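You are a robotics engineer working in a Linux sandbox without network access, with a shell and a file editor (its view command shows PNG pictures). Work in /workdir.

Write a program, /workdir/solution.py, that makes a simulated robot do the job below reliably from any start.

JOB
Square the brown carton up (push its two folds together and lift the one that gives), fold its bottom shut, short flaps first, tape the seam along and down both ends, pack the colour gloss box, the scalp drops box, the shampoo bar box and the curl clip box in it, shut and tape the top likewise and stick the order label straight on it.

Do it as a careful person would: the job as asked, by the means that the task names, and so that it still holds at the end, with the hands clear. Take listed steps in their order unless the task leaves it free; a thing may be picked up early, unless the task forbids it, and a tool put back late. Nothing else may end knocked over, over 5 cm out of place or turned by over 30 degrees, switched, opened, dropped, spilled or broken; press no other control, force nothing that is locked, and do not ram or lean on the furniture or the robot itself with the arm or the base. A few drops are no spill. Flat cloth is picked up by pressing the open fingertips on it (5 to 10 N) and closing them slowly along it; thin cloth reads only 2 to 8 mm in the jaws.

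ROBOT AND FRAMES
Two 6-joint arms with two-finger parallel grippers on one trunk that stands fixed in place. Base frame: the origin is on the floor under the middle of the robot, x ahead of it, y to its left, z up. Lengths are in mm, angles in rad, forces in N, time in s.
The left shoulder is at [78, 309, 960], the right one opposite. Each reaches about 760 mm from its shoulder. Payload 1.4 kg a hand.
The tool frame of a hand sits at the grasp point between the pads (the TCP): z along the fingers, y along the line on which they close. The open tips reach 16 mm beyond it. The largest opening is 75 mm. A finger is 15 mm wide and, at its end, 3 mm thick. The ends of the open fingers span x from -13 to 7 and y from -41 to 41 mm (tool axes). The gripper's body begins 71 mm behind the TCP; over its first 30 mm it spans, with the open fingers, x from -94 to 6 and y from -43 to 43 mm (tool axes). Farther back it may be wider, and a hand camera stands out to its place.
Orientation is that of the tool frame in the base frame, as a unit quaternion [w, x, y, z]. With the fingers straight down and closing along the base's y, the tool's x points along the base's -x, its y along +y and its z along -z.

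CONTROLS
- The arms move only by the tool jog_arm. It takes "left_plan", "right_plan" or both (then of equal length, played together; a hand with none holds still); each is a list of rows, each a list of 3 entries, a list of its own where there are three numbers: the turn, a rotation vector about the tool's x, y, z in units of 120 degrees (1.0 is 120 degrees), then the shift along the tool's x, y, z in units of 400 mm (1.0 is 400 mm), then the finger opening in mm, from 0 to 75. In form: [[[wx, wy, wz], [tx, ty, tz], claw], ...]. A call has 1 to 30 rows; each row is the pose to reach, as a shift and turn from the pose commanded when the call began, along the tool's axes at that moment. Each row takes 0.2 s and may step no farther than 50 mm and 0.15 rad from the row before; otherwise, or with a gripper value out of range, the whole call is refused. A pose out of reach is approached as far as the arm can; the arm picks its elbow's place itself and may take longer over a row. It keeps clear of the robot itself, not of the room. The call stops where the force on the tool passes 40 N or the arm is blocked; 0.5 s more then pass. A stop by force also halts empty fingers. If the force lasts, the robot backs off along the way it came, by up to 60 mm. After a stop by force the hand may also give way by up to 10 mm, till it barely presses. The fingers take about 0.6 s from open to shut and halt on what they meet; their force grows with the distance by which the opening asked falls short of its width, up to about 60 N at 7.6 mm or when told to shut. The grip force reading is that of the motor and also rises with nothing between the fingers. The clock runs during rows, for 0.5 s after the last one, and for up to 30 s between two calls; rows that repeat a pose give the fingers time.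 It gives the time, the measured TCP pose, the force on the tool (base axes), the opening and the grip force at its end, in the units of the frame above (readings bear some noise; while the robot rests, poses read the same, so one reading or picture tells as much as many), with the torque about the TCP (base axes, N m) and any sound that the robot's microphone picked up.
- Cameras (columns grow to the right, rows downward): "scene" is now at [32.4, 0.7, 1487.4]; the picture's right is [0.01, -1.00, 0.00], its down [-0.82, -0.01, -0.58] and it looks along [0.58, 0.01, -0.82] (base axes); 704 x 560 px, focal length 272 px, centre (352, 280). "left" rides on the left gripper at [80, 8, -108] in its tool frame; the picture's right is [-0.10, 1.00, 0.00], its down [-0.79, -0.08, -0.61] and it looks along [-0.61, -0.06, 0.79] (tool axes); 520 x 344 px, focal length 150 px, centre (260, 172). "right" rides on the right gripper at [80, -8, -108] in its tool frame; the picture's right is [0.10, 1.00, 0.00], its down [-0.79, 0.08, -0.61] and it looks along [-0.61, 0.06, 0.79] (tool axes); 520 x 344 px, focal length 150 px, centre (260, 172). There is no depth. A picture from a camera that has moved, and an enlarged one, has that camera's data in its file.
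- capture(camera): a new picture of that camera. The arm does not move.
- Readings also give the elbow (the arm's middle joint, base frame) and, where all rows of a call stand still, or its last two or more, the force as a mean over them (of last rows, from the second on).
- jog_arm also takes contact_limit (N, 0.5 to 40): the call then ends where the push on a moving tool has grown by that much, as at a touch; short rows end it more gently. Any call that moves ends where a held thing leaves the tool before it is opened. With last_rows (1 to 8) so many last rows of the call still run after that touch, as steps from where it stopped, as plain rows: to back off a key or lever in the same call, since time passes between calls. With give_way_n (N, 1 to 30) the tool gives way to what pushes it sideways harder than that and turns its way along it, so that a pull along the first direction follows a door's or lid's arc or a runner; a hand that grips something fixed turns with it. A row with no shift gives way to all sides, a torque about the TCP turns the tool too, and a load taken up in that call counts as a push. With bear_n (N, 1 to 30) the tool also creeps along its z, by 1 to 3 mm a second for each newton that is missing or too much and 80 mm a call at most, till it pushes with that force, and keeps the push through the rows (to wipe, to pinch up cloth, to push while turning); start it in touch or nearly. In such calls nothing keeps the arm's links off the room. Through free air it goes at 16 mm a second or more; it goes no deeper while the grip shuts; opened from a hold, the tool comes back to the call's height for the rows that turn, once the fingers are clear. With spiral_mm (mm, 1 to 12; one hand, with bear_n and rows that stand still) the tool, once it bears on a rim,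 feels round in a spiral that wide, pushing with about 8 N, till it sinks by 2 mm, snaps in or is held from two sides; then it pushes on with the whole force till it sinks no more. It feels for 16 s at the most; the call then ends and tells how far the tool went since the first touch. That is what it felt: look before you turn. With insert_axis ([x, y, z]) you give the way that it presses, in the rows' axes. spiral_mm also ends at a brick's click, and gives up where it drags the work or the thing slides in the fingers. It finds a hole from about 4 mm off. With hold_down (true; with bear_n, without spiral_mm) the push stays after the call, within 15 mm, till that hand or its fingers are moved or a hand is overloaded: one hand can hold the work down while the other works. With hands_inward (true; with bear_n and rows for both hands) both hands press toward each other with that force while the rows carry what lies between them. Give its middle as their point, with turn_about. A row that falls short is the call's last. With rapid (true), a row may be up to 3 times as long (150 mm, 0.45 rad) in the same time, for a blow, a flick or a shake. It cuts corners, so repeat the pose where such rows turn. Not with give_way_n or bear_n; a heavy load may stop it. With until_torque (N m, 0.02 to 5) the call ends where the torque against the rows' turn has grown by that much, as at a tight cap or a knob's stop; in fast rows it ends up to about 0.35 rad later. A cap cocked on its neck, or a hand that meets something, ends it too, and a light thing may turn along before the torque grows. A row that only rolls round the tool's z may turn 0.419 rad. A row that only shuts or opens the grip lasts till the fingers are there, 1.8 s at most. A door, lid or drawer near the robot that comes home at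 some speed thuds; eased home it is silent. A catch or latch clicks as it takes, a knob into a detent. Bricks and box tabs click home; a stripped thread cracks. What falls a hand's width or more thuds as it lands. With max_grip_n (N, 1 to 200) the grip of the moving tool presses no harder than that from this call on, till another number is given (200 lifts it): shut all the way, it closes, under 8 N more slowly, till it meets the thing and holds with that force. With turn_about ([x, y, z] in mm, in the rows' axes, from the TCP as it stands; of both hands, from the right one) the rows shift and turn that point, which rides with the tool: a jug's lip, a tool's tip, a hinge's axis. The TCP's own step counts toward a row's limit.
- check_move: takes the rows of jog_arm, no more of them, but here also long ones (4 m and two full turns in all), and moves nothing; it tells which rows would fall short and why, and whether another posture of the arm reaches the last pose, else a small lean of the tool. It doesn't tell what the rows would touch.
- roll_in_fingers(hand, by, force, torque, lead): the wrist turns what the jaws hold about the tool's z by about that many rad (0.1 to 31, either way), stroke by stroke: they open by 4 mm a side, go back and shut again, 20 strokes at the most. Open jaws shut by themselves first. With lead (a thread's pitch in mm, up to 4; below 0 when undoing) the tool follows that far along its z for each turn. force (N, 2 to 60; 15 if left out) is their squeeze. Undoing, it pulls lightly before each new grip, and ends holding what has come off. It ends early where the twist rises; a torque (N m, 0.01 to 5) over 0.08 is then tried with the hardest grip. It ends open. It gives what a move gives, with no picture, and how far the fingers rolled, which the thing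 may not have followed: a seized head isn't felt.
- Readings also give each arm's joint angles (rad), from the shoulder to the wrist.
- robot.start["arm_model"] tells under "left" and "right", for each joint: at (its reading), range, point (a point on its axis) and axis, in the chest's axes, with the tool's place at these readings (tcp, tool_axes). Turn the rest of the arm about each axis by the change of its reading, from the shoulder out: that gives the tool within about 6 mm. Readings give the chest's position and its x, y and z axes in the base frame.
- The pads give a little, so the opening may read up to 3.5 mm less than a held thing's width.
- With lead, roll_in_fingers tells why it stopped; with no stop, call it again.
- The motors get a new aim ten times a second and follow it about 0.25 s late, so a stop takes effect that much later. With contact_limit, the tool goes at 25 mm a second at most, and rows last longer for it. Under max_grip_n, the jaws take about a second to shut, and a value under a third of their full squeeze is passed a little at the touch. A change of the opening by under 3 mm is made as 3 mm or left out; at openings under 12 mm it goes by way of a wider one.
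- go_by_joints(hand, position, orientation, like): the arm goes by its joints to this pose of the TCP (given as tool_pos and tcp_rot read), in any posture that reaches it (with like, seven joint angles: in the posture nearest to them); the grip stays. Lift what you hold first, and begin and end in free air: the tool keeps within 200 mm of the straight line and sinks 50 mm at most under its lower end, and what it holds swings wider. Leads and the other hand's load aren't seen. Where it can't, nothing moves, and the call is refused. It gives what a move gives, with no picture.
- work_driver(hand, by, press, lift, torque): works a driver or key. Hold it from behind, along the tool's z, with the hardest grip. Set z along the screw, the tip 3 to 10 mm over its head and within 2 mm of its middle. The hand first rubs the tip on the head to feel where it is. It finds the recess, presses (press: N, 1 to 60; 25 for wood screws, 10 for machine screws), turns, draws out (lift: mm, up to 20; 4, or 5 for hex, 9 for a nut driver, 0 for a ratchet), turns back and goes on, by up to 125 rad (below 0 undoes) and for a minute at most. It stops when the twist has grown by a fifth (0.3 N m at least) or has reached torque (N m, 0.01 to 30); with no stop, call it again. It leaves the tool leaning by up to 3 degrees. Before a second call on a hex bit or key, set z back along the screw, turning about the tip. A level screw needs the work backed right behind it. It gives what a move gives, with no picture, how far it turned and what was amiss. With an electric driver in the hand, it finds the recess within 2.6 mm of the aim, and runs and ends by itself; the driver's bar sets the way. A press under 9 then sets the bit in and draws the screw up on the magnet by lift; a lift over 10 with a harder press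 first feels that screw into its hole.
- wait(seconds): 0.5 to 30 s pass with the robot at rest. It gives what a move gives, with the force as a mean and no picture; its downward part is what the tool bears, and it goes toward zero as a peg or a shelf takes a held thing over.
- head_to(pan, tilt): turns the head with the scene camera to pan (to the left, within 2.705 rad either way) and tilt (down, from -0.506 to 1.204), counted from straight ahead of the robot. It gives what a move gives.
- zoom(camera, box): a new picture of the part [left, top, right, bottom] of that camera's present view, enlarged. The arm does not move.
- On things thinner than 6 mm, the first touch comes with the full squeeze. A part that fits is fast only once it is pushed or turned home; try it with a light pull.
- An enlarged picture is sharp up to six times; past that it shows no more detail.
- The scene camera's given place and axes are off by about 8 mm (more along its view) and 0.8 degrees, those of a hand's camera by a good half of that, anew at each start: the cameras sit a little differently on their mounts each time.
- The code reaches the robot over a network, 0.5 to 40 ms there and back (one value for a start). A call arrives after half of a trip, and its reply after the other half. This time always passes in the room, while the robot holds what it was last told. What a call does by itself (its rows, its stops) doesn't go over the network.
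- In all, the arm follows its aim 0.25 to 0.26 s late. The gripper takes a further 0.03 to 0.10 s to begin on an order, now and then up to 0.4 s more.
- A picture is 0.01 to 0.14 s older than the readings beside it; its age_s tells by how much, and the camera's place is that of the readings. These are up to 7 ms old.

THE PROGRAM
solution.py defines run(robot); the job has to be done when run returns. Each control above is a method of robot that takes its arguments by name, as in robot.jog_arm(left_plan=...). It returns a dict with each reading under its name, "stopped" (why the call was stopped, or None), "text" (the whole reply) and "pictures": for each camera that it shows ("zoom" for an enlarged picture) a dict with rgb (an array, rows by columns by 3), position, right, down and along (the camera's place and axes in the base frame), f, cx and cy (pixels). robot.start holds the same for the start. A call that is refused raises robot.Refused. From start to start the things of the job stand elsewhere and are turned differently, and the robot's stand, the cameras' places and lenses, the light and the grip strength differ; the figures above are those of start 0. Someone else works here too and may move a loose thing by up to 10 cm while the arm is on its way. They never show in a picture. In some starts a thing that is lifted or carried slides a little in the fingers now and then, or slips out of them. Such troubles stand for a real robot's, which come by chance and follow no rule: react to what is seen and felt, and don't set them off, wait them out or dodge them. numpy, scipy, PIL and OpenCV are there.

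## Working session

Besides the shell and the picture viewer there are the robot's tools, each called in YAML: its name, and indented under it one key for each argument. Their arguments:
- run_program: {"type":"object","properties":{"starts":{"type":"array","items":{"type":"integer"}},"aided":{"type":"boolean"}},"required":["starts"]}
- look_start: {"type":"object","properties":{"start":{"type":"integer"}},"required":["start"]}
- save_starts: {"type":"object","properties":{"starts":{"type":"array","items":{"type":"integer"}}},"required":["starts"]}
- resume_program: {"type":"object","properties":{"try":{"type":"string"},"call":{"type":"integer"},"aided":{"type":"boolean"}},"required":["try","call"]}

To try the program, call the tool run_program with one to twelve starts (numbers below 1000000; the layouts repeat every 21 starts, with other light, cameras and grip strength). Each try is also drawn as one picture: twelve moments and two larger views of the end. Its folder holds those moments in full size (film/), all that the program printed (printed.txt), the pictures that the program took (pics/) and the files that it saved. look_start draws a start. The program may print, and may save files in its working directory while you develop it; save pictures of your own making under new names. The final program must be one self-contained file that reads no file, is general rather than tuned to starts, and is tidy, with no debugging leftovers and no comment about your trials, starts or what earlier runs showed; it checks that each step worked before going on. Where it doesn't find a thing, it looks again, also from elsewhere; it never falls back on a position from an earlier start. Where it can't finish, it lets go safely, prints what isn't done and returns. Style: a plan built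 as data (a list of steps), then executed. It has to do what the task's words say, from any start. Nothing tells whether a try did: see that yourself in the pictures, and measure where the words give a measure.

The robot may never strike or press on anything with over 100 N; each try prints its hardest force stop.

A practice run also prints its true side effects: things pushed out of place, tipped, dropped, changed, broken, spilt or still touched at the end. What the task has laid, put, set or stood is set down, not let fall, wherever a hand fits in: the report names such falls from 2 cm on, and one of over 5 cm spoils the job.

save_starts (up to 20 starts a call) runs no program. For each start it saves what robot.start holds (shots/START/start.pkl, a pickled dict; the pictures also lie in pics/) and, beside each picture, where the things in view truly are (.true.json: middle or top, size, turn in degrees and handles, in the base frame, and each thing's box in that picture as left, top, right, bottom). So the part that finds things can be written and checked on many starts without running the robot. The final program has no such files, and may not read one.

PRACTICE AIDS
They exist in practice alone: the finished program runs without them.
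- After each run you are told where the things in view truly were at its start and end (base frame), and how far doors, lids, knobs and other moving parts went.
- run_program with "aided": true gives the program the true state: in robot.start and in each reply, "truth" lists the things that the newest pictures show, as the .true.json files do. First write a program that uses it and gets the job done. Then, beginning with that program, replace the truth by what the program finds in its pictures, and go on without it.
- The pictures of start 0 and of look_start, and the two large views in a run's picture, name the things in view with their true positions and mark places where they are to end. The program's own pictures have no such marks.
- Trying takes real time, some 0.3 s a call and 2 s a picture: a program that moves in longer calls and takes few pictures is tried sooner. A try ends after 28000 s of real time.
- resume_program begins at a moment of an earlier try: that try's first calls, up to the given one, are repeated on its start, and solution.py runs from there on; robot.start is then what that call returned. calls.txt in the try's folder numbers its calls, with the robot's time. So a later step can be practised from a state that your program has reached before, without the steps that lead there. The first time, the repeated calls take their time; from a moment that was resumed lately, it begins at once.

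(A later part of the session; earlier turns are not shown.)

View /workdir/v/a.png

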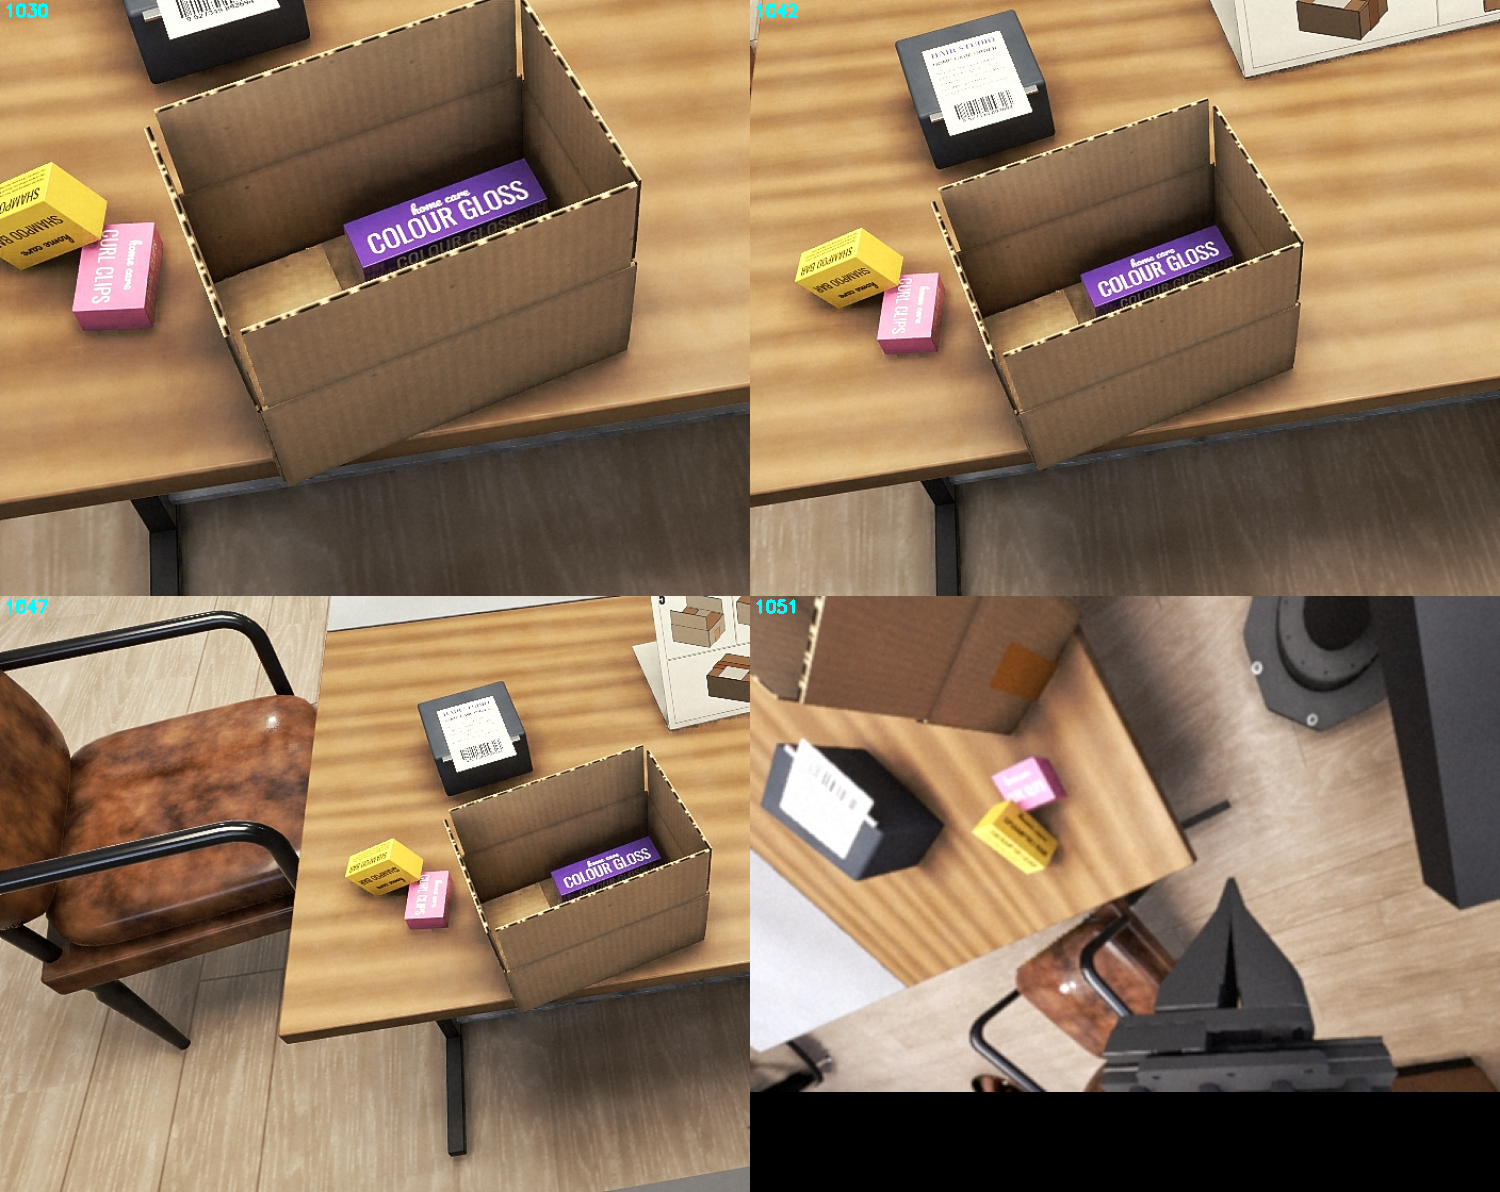

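```bash
cd /workdir; for r in 112_start98 112_start100 100_start66 108_start86 103_start84; do echo == $r; awk '/== upright done/{p=1} /== tshort done/{p=0} p' runs/$r/out.txt | grep -E "TRUE|MISHAP|\?\? lower|== " | cut -c1-140 | sed 's/ [lrfb]b=9[01]//g' | head -24; done; echo; for d in runs/112_start* runs/108_start*; do awk '/== upright done/{p=1} p' $d/out.txt | grep -m1 TRUE | sed 's/ [lrfb]b=[89][0-9]//g' | cut -c1-110; done
```

```text
== 112_start98
== upright done #854 t=1663.7 cpu=13.7
  TRUE  #855 [ 493.5 -146.   790. ] psi=-89.3 ang=87.5 up=[-0. -0.] n=11
  TRUE  #866 [426.8 -76.7 790. ] psi=-74.0 ang=87.5 up=[0. 0.] n=11
  ?? lower #895 l e=[  5.7 -12.6  42.6] p=[ 454.7 -120.4  903.5] q=[0.74, 0.71, 1.39, 0.22, 1.23, -0.47] dq=[-0.5  3.2  1.7  0.1  0.  -0.5] 
  ?? lower #901 l e=[ 7.1 -8.9 38.5] p=[ 459.  -127.3  899.5] q=[0.75, 0.75, 1.32, 0.27, 1.26, -0.46] dq=[-0.6  2.7  2.3 -1.1 -1.5 -0.3] cmd
  ?? lower #910 l e=[  7.8 -12.1  42.7] p=[ 447.1 -122.5  903.7] q=[0.75, 0.69, 1.42, 0.21, 1.25, -0.44] dq=[-0.4  3.   2.4 -0.4 -0.4 -1.4] 
  ?? lower #922 l e=[ 8.6 -7.3 11.4] p=[ 466.7 -147.8  800.5] q=[0.77, 0.99, 1.29, 0.06, 1.25, -0.45] dq=[ 0.   0.4  0.3  2.5 -0.1  0.1] cmd
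  TRUE put failed #923 [ 443.5 -136.   790. ] psi=-77.4 ang=87.5 rt=42 up=[0. 0.] n=11
MISHAP colour the colour gloss box does not get down to its place # 925
  TRUE  #952 [ 431.7 -128.8  789.7] psi=-73.5 ang=87.0  up=[0.3 0.2] n=2
  TRUE  #963 [413.5 -82.3 790. ] psi=-75.8 ang=87.5 rt=19 up=[-0. -0.] n=11
  ?? lower #994 l e=[ 6.1 -5.4 12.3] p=[ 448.7 -153.5  804.5] q=[0.79, 0.97, 1.29, 0.12, 1.25, -0.46] dq=[ 0.   0.7  0.4  1.  -0.1  0. ] cmd
  ?? lower #1006 l e=[ 5.8 -5.8 11.6] p=[ 448.4 -153.8  803.8] q=[0.79, 0.98, 1.28, 0.13, 1.25, -0.45] dq=[ 0.   0.5  0.8  0.6 -0.  -0.1] cm
  ?? lower #1009 l e=[-0.4 -1.5  5.6] p=[ 424.4 -119.   971.7] q=[0.78, 0.64, 1.18, 0.59, 1.24, -0.47] dq=[-0.1  0.5  0.1  0.2  0.1  0.1] cm
  ?? lower #1015 l e=[  5.  -10.6  22.3] p=[ 429.8 -128.   886.4] q=[0.78, 0.71, 1.44, 0.22, 1.22, -0.47] dq=[-0.1  1.3  1.   1.2  1.  -0.3]
  ?? lower #1024 l e=[  6.8 -10.   25.8] p=[ 439.5 -117.3  890. ] q=[0.75, 0.7, 1.44, 0.23, 1.21, -0.49] dq=[-0.   1.6  1.3  0.9  0.8 -0.2] 
  TRUE put failed #1025 [ 410.8 -122.8  790.1] psi=-72.7 ang=87.5 rt=26 up=[-0.1  0.2] n=12
MISHAP colour the colour gloss box does not get down to its place # 1027
  TRUE  #1055 [ 411.1 -122.1  790. ] psi=-72.2 ang=87.1  up=[ 0.1 -0. ] n=4
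  TRUE  #1066 [413.8 -79.5 790. ] psi=-75.5 ang=87.5 rt=22 up=[-0. -0.] n=11
  ?? lower #1091 l e=[ -0.5   2.2 -11.6] p=[ 436.6 -106.5  948.3] q=[0.75, 0.66, 1.23, 0.55, 1.24, -0.49] dq=[-0.  -0.8 -0.7  0.2 -0.4  0.1]
  ?? lower #1098 l e=[ 4.6 -6.2 13.8] p=[ 450.1 -147.9  799.7] q=[0.78, 0.96, 1.34, 0.07, 1.25, -0.46] dq=[-0.1  1.   0.3  0.9  0.1 -0. ] cm
  ?? lower #1108 l e=[ 5.5 -2.4 15.1] p=[ 450.9 -144.1  801. ] q=[0.78, 0.96, 1.33, 0.09, 1.26, -0.46] dq=[ 0.1  1.3  0.6 -0.5 -0.2  0.1] cm
  ?? lower #1111 l e=[ 1.5 -1.5  4.8] p=[ 429.  -112.7  964.7] q=[0.76, 0.62, 1.25, 0.53, 1.24, -0.47] dq=[ 0.   0.1  0.6 -0.1  0.1  0. ] cm
== 112_start100
== upright done #697 t=1354.9 cpu=21.6
  TRUE  #698 [ 480.5 -143.5  790. ] psi=-88.3 ang=87.5 up=[-0. -0.] n=11
  TRUE  #710 [424.8 -90.7 790. ] psi=-75.6 ang=87.5 up=[0. 0.] n=11
  TRUE  #721 [397.  -98.5 790. ] psi=-74.5 ang=87.5 up=[0. 0.] n=11
  ?? lower #753 l e=[  6.9 -11.   37.4] p=[ 424.1 -142.3  897.5] q=[0.85, 0.66, 1.48, 0.18, 1.32, -0.39] dq=[-0.6  2.5  2.5 -1.  -1.4 -0.7] 
  ?? lower #763 l e=[ 3.6 -2.4  2.6] p=[ 427.5 -158.9  790.9] q=[0.86, 0.92, 1.43, 0.02, 1.32, -0.39] dq=[ 0.1 -0.3  1.  -0.2 -0.  -0.1] cmd
== colour done #770 t=1472.7 cpu=9.9
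  TRUE  #771 [397.  -98.5 790. ] psi=-74.5 ang=87.5 up=[-0. -0.] n=13
== scalp done #812 t=1538.2 cpu=2.9
  TRUE  #816 [397.  -98.3 790.3] psi=-74.3 ang=87.7  up=[-0.2 -0.2] n=3
== shampoo done #851 t=1598.3 cpu=2.9
  TRUE  #855 [397.  -98.3 790.3] psi=-74.3 ang=87.7  up=[-0.2 -0.2] n=3
== curl done #891 t=1660.7 cpu=2.5
  TRUE  #895 [394.3 -98.9 790.4] psi=-74.6 ang=87.7  up=[-0.2 -0.3] n=3
  TRUE  #906 [ 444.8 -145.2  790. ] psi=-74.6 ang=87.5 up=[0. 0.] n=11
  TRUE  #913 [ 444.7 -145.2  790. ] psi=-74.6 ang=87.5 up=[ 0. -0.] n=11
  TRUE  #935 [ 444.7 -142.3  790. ] psi=-73.3 ang=87.9  up=[0. 0.] n=2
  TRUE  #942 [ 445.  -143.5  790. ] psi=-74.5 ang=87.5 lt=41 rt=40 up=[-0. -0.] n=11
  TRUE  #968 [ 444.7 -142.3  790. ] psi=-73.2 ang=88.0  up=[0. 0.] n=2
== 100_start66
== upright done #669 t=1269.5 cpu=12.9
  TRUE  #670 [ 494.5 -132.8  790. ] psi=-88.3 ang=87.4 up=[-0. -0.] n=11
  TRUE  #682 [428.5 -73.  790. ] psi=-73.6 ang=87.4 up=[ 0. -0.] n=11
== colour done #722 t=1354.4 cpu=5.8
  TRUE  #723 [431.9 -72.5 790. ] psi=-73.9 ang=87.4 up=[-0.  0.] n=11
  TRUE  #735 [421.  -76.5 790. ] psi=-71.8 ang=87.4 up=[-0. -0.] n=11
  ?? lower #760 l e=[ 5.  -4.  14.4] p=[ 411.4 -123.   979.2] q=[0.84, 0.95, 0.5, 1.21, 1.3, -0.34] dq=[ 0.  -0.5  3.7 -0.9 -0.3 -0.2] cmd=[
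MISHAP scalp the scalp drops box does not get down to its place # 760
  TRUE  #785 [420.2 -75.3 789.9] psi=-70.9 ang=87.0  up=[0.1 0. ] n=2
  ?? lower #806 l e=[ 3.2 -4.5  0.8] p=[ 410.8 -127.1  967. ] q=[0.84, 0.96, 0.53, 1.17, 1.29, -0.35] dq=[-0.2 -1.2  2.3 -0.2 -0.2  0.3] cmd
  ?? lower #809 l e=[-3.5  4.5  3.1] p=[ 404.1 -118.2  917.4] q=[0.84, 0.87, 0.89, 0.94, 1.29, -0.34] dq=[-0.   0.2  0.7 -2.1 -0.3 -0.1] cmd
== scalp done #822 t=1506.9 cpu=9.5
  TRUE  #826 [421.1 -77.2 789.9] psi=-70.8 ang=87.0  up=[0.1 0. ] n=2
== shampoo done #862 t=1569.6 cpu=2.6
  TRUE  #863 [424.9 -77.5 790. ] psi=-72.2 ang=87.4 up=[-0.  0.] n=11
  ?? lower #892 l e=[ 6.  -4.7 14. ] p=[ 416.6 -137.9  867.4] q=[0.83, 0.97, 0.92, 0.78, 1.24, -0.33] dq=[ 0.2 -0.   2.8 -1.3  0.1  0.2] cmd
MISHAP curl the curl clip box does not get down to its place # 892
  TRUE  #918 [424.4 -75.9 789.9] psi=-71.5 ang=87.0  up=[0.1 0. ] n=2
  ?? lower #944 l e=[ 2.8 -0.2 10.2] p=[ 411.4 -128.9  910.7] q=[0.82, 0.86, 0.96, 0.81, 1.22, -0.32] dq=[ 0.2  0.8  0.5 -0.2  0.  -0. ] cmd
  ?? lower #947 l e=[ 0.9 -1.4  5.7] p=[ 409.5 -130.1  856.2] q=[0.82, 0.9, 1.1, 0.65, 1.22, -0.32] dq=[-0.   0.3  0.6 -0.5  0.  -0. ] cmd=[
== curl done #957 t=1706.4 cpu=5.6
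  TRUE  #961 [424.3 -76.6 789.9] psi=-71.2 ang=87.0  up=[0.1 0. ] n=2
  TRUE  #972 [ 439.2 -137.   790. ] psi=-71.3 ang=87.4 up=[-0. -0.] n=11
  TRUE  #978 [ 439.2 -137.   790. ] psi=-71.3 ang=87.4 up=[0. 0.] n=11
== 108_start86
== upright done #644 t=1353.1 cpu=13.9
== colour done #694 t=1436.3 cpu=6.8
  ?? lower #718 l e=[-3.   0.8 -5.5] p=[ 379.6 -145.4  957.1] q=[0.88, 0.93, 0.6, 1.15, 1.27, -0.36] dq=[-0.2 -0.1 -0.9 -0.  -0.1  0. ] cmd=
  ?? lower #726 l e=[ 9.9 -9.8 24.2] p=[ 395.8 -169.6  812.8] q=[0.88, 0.99, 1.09, 0.51, 1.27, -0.35] dq=[0.2 1.8 1.  0.8 0.1 0.1] cmd=[0.2 
MISHAP scalp the scalp drops box does not get down to its place # 726
== scalp done #801 t=1607.4 cpu=11.2
  ?? lower #848 l e=[ 1.5 -2.7  6.5] p=[ 435.5 -153.2  826.2] q=[0.87, 0.99, 1.04, 0.54, 1.46, -0.41] dq=[ 0.   0.4  0.4  0.1  0.2 -0.2] cmd
== shampoo done #855 t=1697.1 cpu=6.3
== curl done #888 t=1752.9 cpu=3.0
== 103_start84
== upright done #729 t=1437.3 cpu=22.6
  TRUE  #730 [ 527.8 -110.2  790. ] psi=-89.0 ang=87.5 up=[0. 0.] n=11
  TRUE  #742 [464.3 -31.  790. ] psi=-76.7 ang=87.5 up=[-0. -0.] n=11
== colour done #780 t=1519.5 cpu=6.2
  TRUE  #781 [465.  -31.1 790. ] psi=-76.6 ang=87.5 up=[-0.  0.] n=11
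== scalp done #819 t=1582.5 cpu=2.4
  TRUE  #820 [465.  -31.1 790. ] psi=-76.6 ang=87.5 up=[-0.  0.] n=11
  ?? lower #842 l e=[-2.4  1.4 -3.6] p=[499.7 -63.9 955.4] q=[0.68, 0.87, 0.76, 0.98, 1.33, -0.64] dq=[ 0.   0.4 -1.2  0.3  0.2  0. ] cmd=[ 
  ?? lower #845 l e=[ 5.4 -6.  11.9] p=[507.6 -71.3 918.9] q=[0.68, 0.84, 0.98, 0.74, 1.33, -0.64] dq=[-0.1  0.4  1.   1.   0.1 -0. ] cmd=[-
MISHAP shampoo the shampoo bar box does not get down to its place # 845
  TRUE  #872 [464.2 -28.8 789.9] psi=-74.6 ang=87.8  up=[0.1 0. ] n=2
== shampoo done #907 t=1712.5 cpu=5.4
  TRUE  #908 [469.  -29.6 790. ] psi=-77.1 ang=87.5 up=[0. 0.] n=11
  ?? lower #943 l e=[-0.6 -0.1 -5.1] p=[452.5 -73.6 948. ] q=[0.68, 0.95, 0.63, 1.19, 1.14, -0.54] dq=[-0.  -0.5 -0.1  0.   0.  -0.1] cmd=[-
  ?? lower #949 l e=[ 1.8 -1.6  4.4] p=[454.8 -75.  855.5] q=[0.68, 0.92, 1.06, 0.77, 1.14, -0.54] dq=[-0.   0.1  0.6 -0.2 -0.1  0. ] cmd=[-
== curl done #959 t=1801.1 cpu=7.7
  TRUE  #963 [467.6 -27.1 789.9] psi=-75.6 ang=87.8  up=[0.1 0. ] n=2
  TRUE  #974 [ 475.2 -111.5  790. ] psi=-75.2 ang=87.5 up=[-0. -0.] n=11
  TRUE  #981 [ 475.2 -111.5  790. ] psi=-75.2 ang=87.5 up=[0. 0.] n=11
  TRUE  #1003 [ 474.6 -109.1  789.9] psi=-72.8 ang=88.2  up=[0.1 0. ] n=2
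  TRUE  #1010 [ 475.4 -111.6  790. ] psi=-75.3 ang=87.5 rt=42 lt=41 up=[-0.1  0. ] n=11
  TRUE  #1036 [ 474.5 -108.9  789.9] psi=-72.9 ang=88.0  up=[0.1 0. ] n=2

  TRUE  #698 [ 480.5 -143.5  790. ] psi=-88.3 ang=87.5 up=[-0. -0.] n=11
  TRUE  #958 [ 454.  -140.5  790. ] psi=-88.5 ang=87.5 lt=16 up=[-0. -0.] n=10
  TRUE  #858 [555.3 -98.  790. ] psi=-89.7 ang=89.6 up=[0. 0.] n=11
  TRUE  #699 [ 449.  -135.5  790. ] psi=-78.7 ang=87.4 up=[0. 0.] n=11
  TRUE  #641 [ 451.5 -141.5  790. ] psi=-87.3 ang=87.4 lt=16 bt=-10 up=[ 0. -0.] n=11
  TRUE  #699 [ 485.5 -138.5  790. ] psi=-91.8 ang=87.7 up=[-0. -0.] n=11
  TRUE  #736 [ 456.8 -138.3  790. ] psi=-78.2 ang=87.4 up=[ 0. -0.] n=10
  TRUE  #689 [ 517.  -149.5  790. ] psi=-89.0 ang=87.7 up=[-0.  0.] n=11
  TRUE  #713 [ 489.2 -151.   790. ] psi=-88.0 ang=87.6 up=[-0. -0.] n=11
  TRUE  #774 [ 438.1 -144.   790. ] psi=-89.5 ang=87.5 up=[-0. -0.] n=11
  TRUE  #701 [ 464.5 -151.   790. ] psi=-80.5 ang=92.0 up=[-0. -0.] n=10
  TRUE  #855 [ 493.5 -146.   790. ] psi=-89.3 ang=87.5 up=[-0. -0.] n=11
```

```bash
cd /workdir; sed -n 1,150p src/72_flaps.py
```

```text
# ---------------------------------------------------------------- folding flaps

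FACING = dict(zip(WALLS, WALLS[2:] + WALLS[:2]))
SPRINGS_BACK_TO = 0.6


@dataclass
class Touch:
    """Fingertips on the outer face of a flap at some angle, so far from its crease and from its middle; a radius under 0 is on the wall.

    They push so hard, dipping by so much from square to the face, and add this force as a brace; a push under 0 is a gap of so many mm.
    A firm touch presses the flap on the goods and is not to move it. A padded one is made with one pad of the open jaws,
    which does not slip as the fingers' sides do. A hooked one reaches over the flap and draws it by its edge.
    A diving one leans the hand outward until it has to go down into the carton.
    A straddling one is made with one fingertip on a short flap, while the other is outside the long wall beside it.
    """
    key: tuple
    angle: float
    push: float
    radius: float
    aside: float = 0.0
    firm: bool = False
    dip: float = 0.0
    brace: np.ndarray = field(default_factory=lambda: ZERO)
    manner: str = "plain"

    def on(self, carton, R, **changes):
        touch, (hinge, on, inward) = replace(self, **changes), carton.hinge(*self.key)
        crease, central = carton.wall(self.key[0]).axes[:, 0], unit(level(carton.centre - hinge))
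        square, way = (cos(angle) * across - sin(angle) * on for angle, across in ((touch.angle, inward), (touch.angle + self.dip, central)))
        point = carton.on_flap(*self.key, touch.angle, self.radius) + self.aside * crease
        force = (touch.push * way + touch.brace) * (touch.push > 0)
        if self.manner == "diving":
            R = rot(np.cross(inward, on), np.interp(touch.angle, (100, 132), (16, 0))) @ R
        tip = touching(point, square, R, touch.push).tip
        if self.manner not in ("padded", "straddling"):
            return tip_at(tip, R, 0.0, force)
        grip, beyond = (38, inward) if self.manner == "padded" else (WIDTH / 2 + 4.5 - abs(self.aside), self.aside * crease)
        grip = min(grip + 1.6 * max(-touch.push, 0), OPEN)
        jaws = tip_at(tip + (grip / 2 + 3) * np.sign(R[:, 1] @ beyond) * R[:, 1], R, grip, force)
        return replace(jaws, torque=np.cross(tip - jaws.p, force) / 1000)

    def stances(self, carton):
        """The tool axes with which it may be made."""
        crease, inward, _ = carton.wall(self.key[0]).axes.T

        def pointing(slants):
            return [np.tan(np.radians(lean)) * inward + np.tan(np.radians(tilt)) * crease - EZ for lean, tilt in slants]

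        steep = pointing(np.multiply(grid((8, 33, 4), (-24, 25, 6)), 1 if self.key[0] in SHORT else (1.25, 1.75)))
        return {"plain": downward(60),
                "hooked": [R for R in downward(60) if R[:, 2] @ inward < -0.2],
                "padded": [frame(z, y=side * inward) for z in steep for side in (1, -1)],
                "diving": [frame(z, x=side * (inward - EZ / 5)) for z in steep for side in (1, -1)],
                "straddling": [frame(z, x=inward) for z in pointing(grid((38, 43, 4), (-4, 7, 5)) * vec(1, -np.sign(self.aside)))]}[self.manner]


def bending(carton, key, angles, aside=0.0, manner=None):
    """The touches that bend a flap on from where it rests through these angles, or till it lies on the goods.

    A long flap is pushed somewhat downward from the start, or the carton would tip over; the near one by a pad, the far one by its edge.
    """
    rest, limit, dip = carton.flaps[key], free_swing(carton, key), 24 * (key[0] in LONG)
    manner = manner or ("padded" if carton.hinge(*key)[2][0] > 0 else "hooked")
    return [Touch(key, max(angle, rest), 4 * np.clip((angle - rest) / 14, 0, 1), 52 + 4 * (manner == "padded"), aside, dip=np.clip(34 - angle, 0, dip), manner=manner)
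            if angle <= limit else Touch(key, limit, 10, 52, firm=True, manner=manner) for angle in angles]


def propping(touches):
    """The touches on the facing wall that take up the level push of these."""
    return [Touch((FACING[touch.key[0]], touch.key[1]), 0, max(touch.push * cos(touch.angle), 0.5), -12) for touch in touches]


def holding(carton, short, long, angles, nearer):
    """Both hands' touches where one presses a short flap down on the goods, out of the way of the long flap that the other then bends,
    and props the facing wall.

    The other pushes so much nearer to it than the middle, and toward it, or the carton would turn between them.
    """
    (crease, inward, _), (along, across, _) = (carton.wall(key[0]).axes.T for key in (short, long))
    swing, aside = free_swing(carton, short), 48 - 60 * sin(max(carton.flaps[FACING[long[0]], long[1]], 0))
    presses = [Touch(short, angle, push, 32, aside * np.sign(across @ crease), True, min(98 - angle, 0), manner="straddling")
               for angle, push in zip(np.linspace(SPRINGS_BACK_TO * swing - 8, swing + 6, 6), (0, 1, 3, 5, 8, 11))]
    touches = bending(carton, long, angles, -nearer * np.sign(inward @ along))
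    toward = (nearer + 32 - LENGTH / 2) / WIDTH * inward
    pushes = [touch.push * cos(touch.angle + touch.dip) for touch in touches]
    return ([replace(touches[0], push=-7)] * len(presses) + [replace(touch, brace=push * toward) for touch, push in zip(touches, pushes)],
            presses + [replace(presses[-1], brace=-push * (across + toward)) for push in pushes])


def stages(first, last):
    return [*np.arange(first, last, 9), last, last]


def free_swing(carton, key):
    """How far a flap can be bent before it meets the goods, up to as far as it needs."""
    goods = [carton.shell.bears(box) for box in carton.goods.values()]
    return next((angle - 2 for angle in range(92, 149, 2) if goods and clearance([carton.folded(key[:1], key[1], angle).flap(*key)], goods) < 0), 148)


def bent(carton, touches, k, share=1.0):
    """The carton with the flaps as both hands' touches have them at this stage."""
    angles = {course[k].key: course[k].angle for course in touches.values() if course[k].radius > 0}
    return replace(carton, flaps={**carton.flaps, **{key: max(share * angle, carton.flaps[key]) for key, angle in angles.items()}})


def plan_folding(job, touches):
    """The tool axes with which the hands go through these touches; and the ease."""
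    carton, last = job.carton, len(touches["left"]) - 1
    among = {k: job.solids("carton") + bent(carton, touches, k).solids() for k in (0, *range(last - 2, 1, -2))}

    def station(touch, axes, k):
        way = touch.on(carton, axes, push=max(touch.push, 0) * (1 if touch.firm else 2) if k else -22)
        return replace(way, grip=way.grip + 24 * (touch.manner == "straddling")), among[k]

    return job.aim(lambda h, axes: [station(touches[h][k], axes, k) for k in among], {h: course[0].stances(carton) for h, course in touches.items()})


def work_through(job, touches, R):
    """Lead the hands from stage to stage, and give the last one reached.

    What a crease takes is not known, and a finger that went on without its flap would slide down it: so at each stage they push harder till it follows.
    Pads that have taken hold draw the open tube square, so that the short flaps pass between the long walls.
    """
    body, effort, lag = job.body, 1.0, 0.0
    for k in range(1, len(touches["left"])):
        stage = {h: course[k] for h, course in touches.items()}
        working = [h for h, touch in stage.items() if touch.push > 0 and not touch.firm]
        for _ in range(10):
            ways = {h: touch.on(job.carton, R[h], push=touch.push * (effort if h in working else 1), brace=effort * touch.brace) for h, touch in stage.items()}
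            try:
                body.move(**ways, step=5, hold=1)
            except Crowded:
                effort *= 0.8
                break
            lag = sum((ways[h].p - body.arms[h].p) @ ways[h].force for h in working) / max([norm(ways[h].force) for h in working], default=1)
            log(f'  trace {k} f={effort:.1f} lag={lag:.0f}', *[f"{h[0]} a={stage[h].angle:.0f} e={(body.arms[h].p - ways[h].p).round()}" for h in SIDE])
            effort = float(np.clip(effort + lag / 25, 0.5, 3.5))
            if lag < 6:
                break
        if lag > 12 or max(arm.miss()[0] for arm in body.arms.values()) > 36:
            break
        if all(touch.manner == "padded" and touch.push > 2 and touch.key[1] == BOTTOM for touch in stage.values()):
            job.carton = job.carton.squarer(5)
    return k


def fold(job, pairs):
    """Go through the easiest of these pairs of touches, each with its cost, whose pushes balance, and hold on till the creases have set;
    whether they got to the end."""
```

```bash
cd /workdir; grep -n "^def spots" -A32 src/4*.py | cut -d- -f3-; grep -n "^def round_about" -A4 src/*.py | cut -d- -f3-; grep -n "^def best_of" -A26 src/*.py | cut -d- -f3-; grep -n "^def \(rot\|level\|heading\|unit\|clearance\|gaps\|standing\)(" -A5 src/10_geometry.py | cut -d- -f2- | grep -v '^$'; grep -n "BARELY =" src/*.py; grep -n "way_down\|lower(" src/*.py
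```

```text
src/45_fit.py:41:def spots(picture, tint, parts, area, yaws):
    """Places on the table (x, y, yaw), the best first, where these parts, given about the origin,
    would cover what has this tint and leave bare what is round them."""
    height = np.mean([part.centre[2] for part in parts])
    eye = picture.p - vec(*np.mean(area, 1), 0)
    radius = max(np.linalg.norm(part.corners() - height * EZ, axis=1).max() for part in parts) * 1.4
    cell = max(3.0, radius / 60)
    half = int(radius / cell) + 6
    grid = np.stack(np.meshgrid(*(np.arange(low - half * cell, high + half * cell, cell) for low, high in area), [height], indexing="ij"), -1)[:, :, 0]
    pixels = picture.pixels(grid)
    plan = sample(tint(picture) * ~picture.hidden, pixels) * ((pixels >= 0) & (pixels < picture.size)).all(-1) * (picture.depth(grid) > 1)
    rays = 3 * np.stack(np.meshgrid(*[cell * np.arange(-half, half + 1)] * 2, [height], indexing="ij"), -1).reshape(-1, 3) - 2 * eye
    matches = []
    for yaw in yaws:
        inside = np.any([part.hides(eye @ rot(EZ, yaw), rays @ rot(EZ, yaw)) for part in parts], 0).reshape(2 * half + 1, -1)
        ring = ndimage.binary_dilation(inside, iterations=5) & ~inside
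        matches.append(cv2.filter2D(plan, -1, inside / inside.sum() - ring / ring.sum())[half:-half, half:-half])
    match, turn, grid = np.max(matches, 0), np.argmax(matches, 0), grid[half:-half, half:-half, :2]
    enough, places = max(0.6 * match.max(), 0.12), []
    while match.max() >= enough and len(places) < 6:
        best = np.unravel_index(match.argmax(), match.shape)
        places.append(vec(*grid[best], yaws[turn[best]]))
        match[np.linalg.norm(grid - grid[best], axis=-1) < 80] = 0
    return places


def edge_marks(picture, solids, others, spacing):
    """Pieces of the solids' edges that are open to the camera: each one's solid, its middle in that solid's axes and in space, and its run."""
    marks = []
    for k, solid in enumerate(solids):
        for a, b in solid.edges(picture.p):
            count = int(norm(b - a) / spacing + 0.7)
            middles = [a + (i + 0.5) / count * (b - a) for i in range(count)]
src/45_fit.py:37:def round_about(place, reach):
    return np.column_stack([place[:2] - reach, place[:2] + reach])


def spots(picture, tint, parts, area, yaws):
src/10_geometry.py:176:def best_of(options, checks, enough=np.inf):
    """The best of some (cost, option) pairs, and its ease: the least that its checks give, 1 at most.

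    An option is worth its ease less its cost, and much less if it can barely be done.
    The checks are drawn one by one, and no more of them once the option cannot win; the first option that is easy enough ends the search.
    """
    best, easy, worth = None, -np.inf, -np.inf
    for cost, option in sorted(options, key=lambda pair: pair[0]):
        if 1 - cost <= worth or easy >= enough:
            break
        ease = 1.0
        for value in checks(option):
            ease = min(ease, value - (value < BARELY))
            if ease - cost <= worth:
                break
        else:
            best, easy, worth = option, ease, ease - cost
    return best, easy


41:def unit(v):
    return np.asarray(v, float) / norm(v)
def sin(degrees):
    return np.sin(np.radians(degrees))
-
53:def heading(degrees):
    return vec(cos(degrees), sin(degrees), 0)
def azimuth(v):
    return float(np.degrees(np.arctan2(v[1], v[0])))
-
65:def level(v):
    return vec(v[0], v[1], 0)
69:def rot(axis, degrees):
    return Rotation.from_rotvec(unit(axis) * np.radians(degrees)).as_matrix()
def rotvec(R):
    return Rotation.from_matrix(R).as_rotvec()
-
158:def standing(x, y, floor, yaw, size):
    return Solid(vec(x, y, floor + size[2] / 2), rot(EZ, yaw), vec(*size))
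162:def gaps(spheres, solids):
    """Distance of each sphere (x, y, z, radius) from the nearest of the solids."""
    centres, axes, sizes = (np.array([getattr(s, k) for s in solids]) for k in ("centre", "axes", "size"))
    d = np.abs((spheres[None, :, :3] - centres[:, None]) @ axes) - sizes[:, None] / 2
    return (np.linalg.norm(np.maximum(d, 0), axis=2) + np.minimum(d.max(2), 0)).min(0) - spheres[:, 3]
-
169:def clearance(solids, others):
    return float(gaps(np.vstack([solid.outline() for solid in solids]), others).min())
BARELY = 0.05
src/10_geometry.py:173:BARELY = 0.05
src/64_carry.py:45:def way_down(job, thing):
src/64_carry.py:58:    yield from job.body.eases(hand, [(way.moved(shift), solids) for shift in (ZERO, *way_down(job, thing)[:-1])], job.carton.holds(thing))
src/64_carry.py:137:def lower(job, goal):
src/64_carry.py:142:    held, carton, (*above, last) = job.held, job.carton, way_down(job, goal)
src/64_carry.py:159:    job.travel(exact=1, **{hand: held.at(goal).moved(way_down(job, goal)[0])})
src/64_carry.py:161:    way, shifts = held.at(goal), lower(job, goal)
src/64_carry.py:182:        yield from (4 * ease for ease in job.body.eases(held.hand, [(held.at(goal).moved(shift), solids) for shift in way_down(job, goal)], True))
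```

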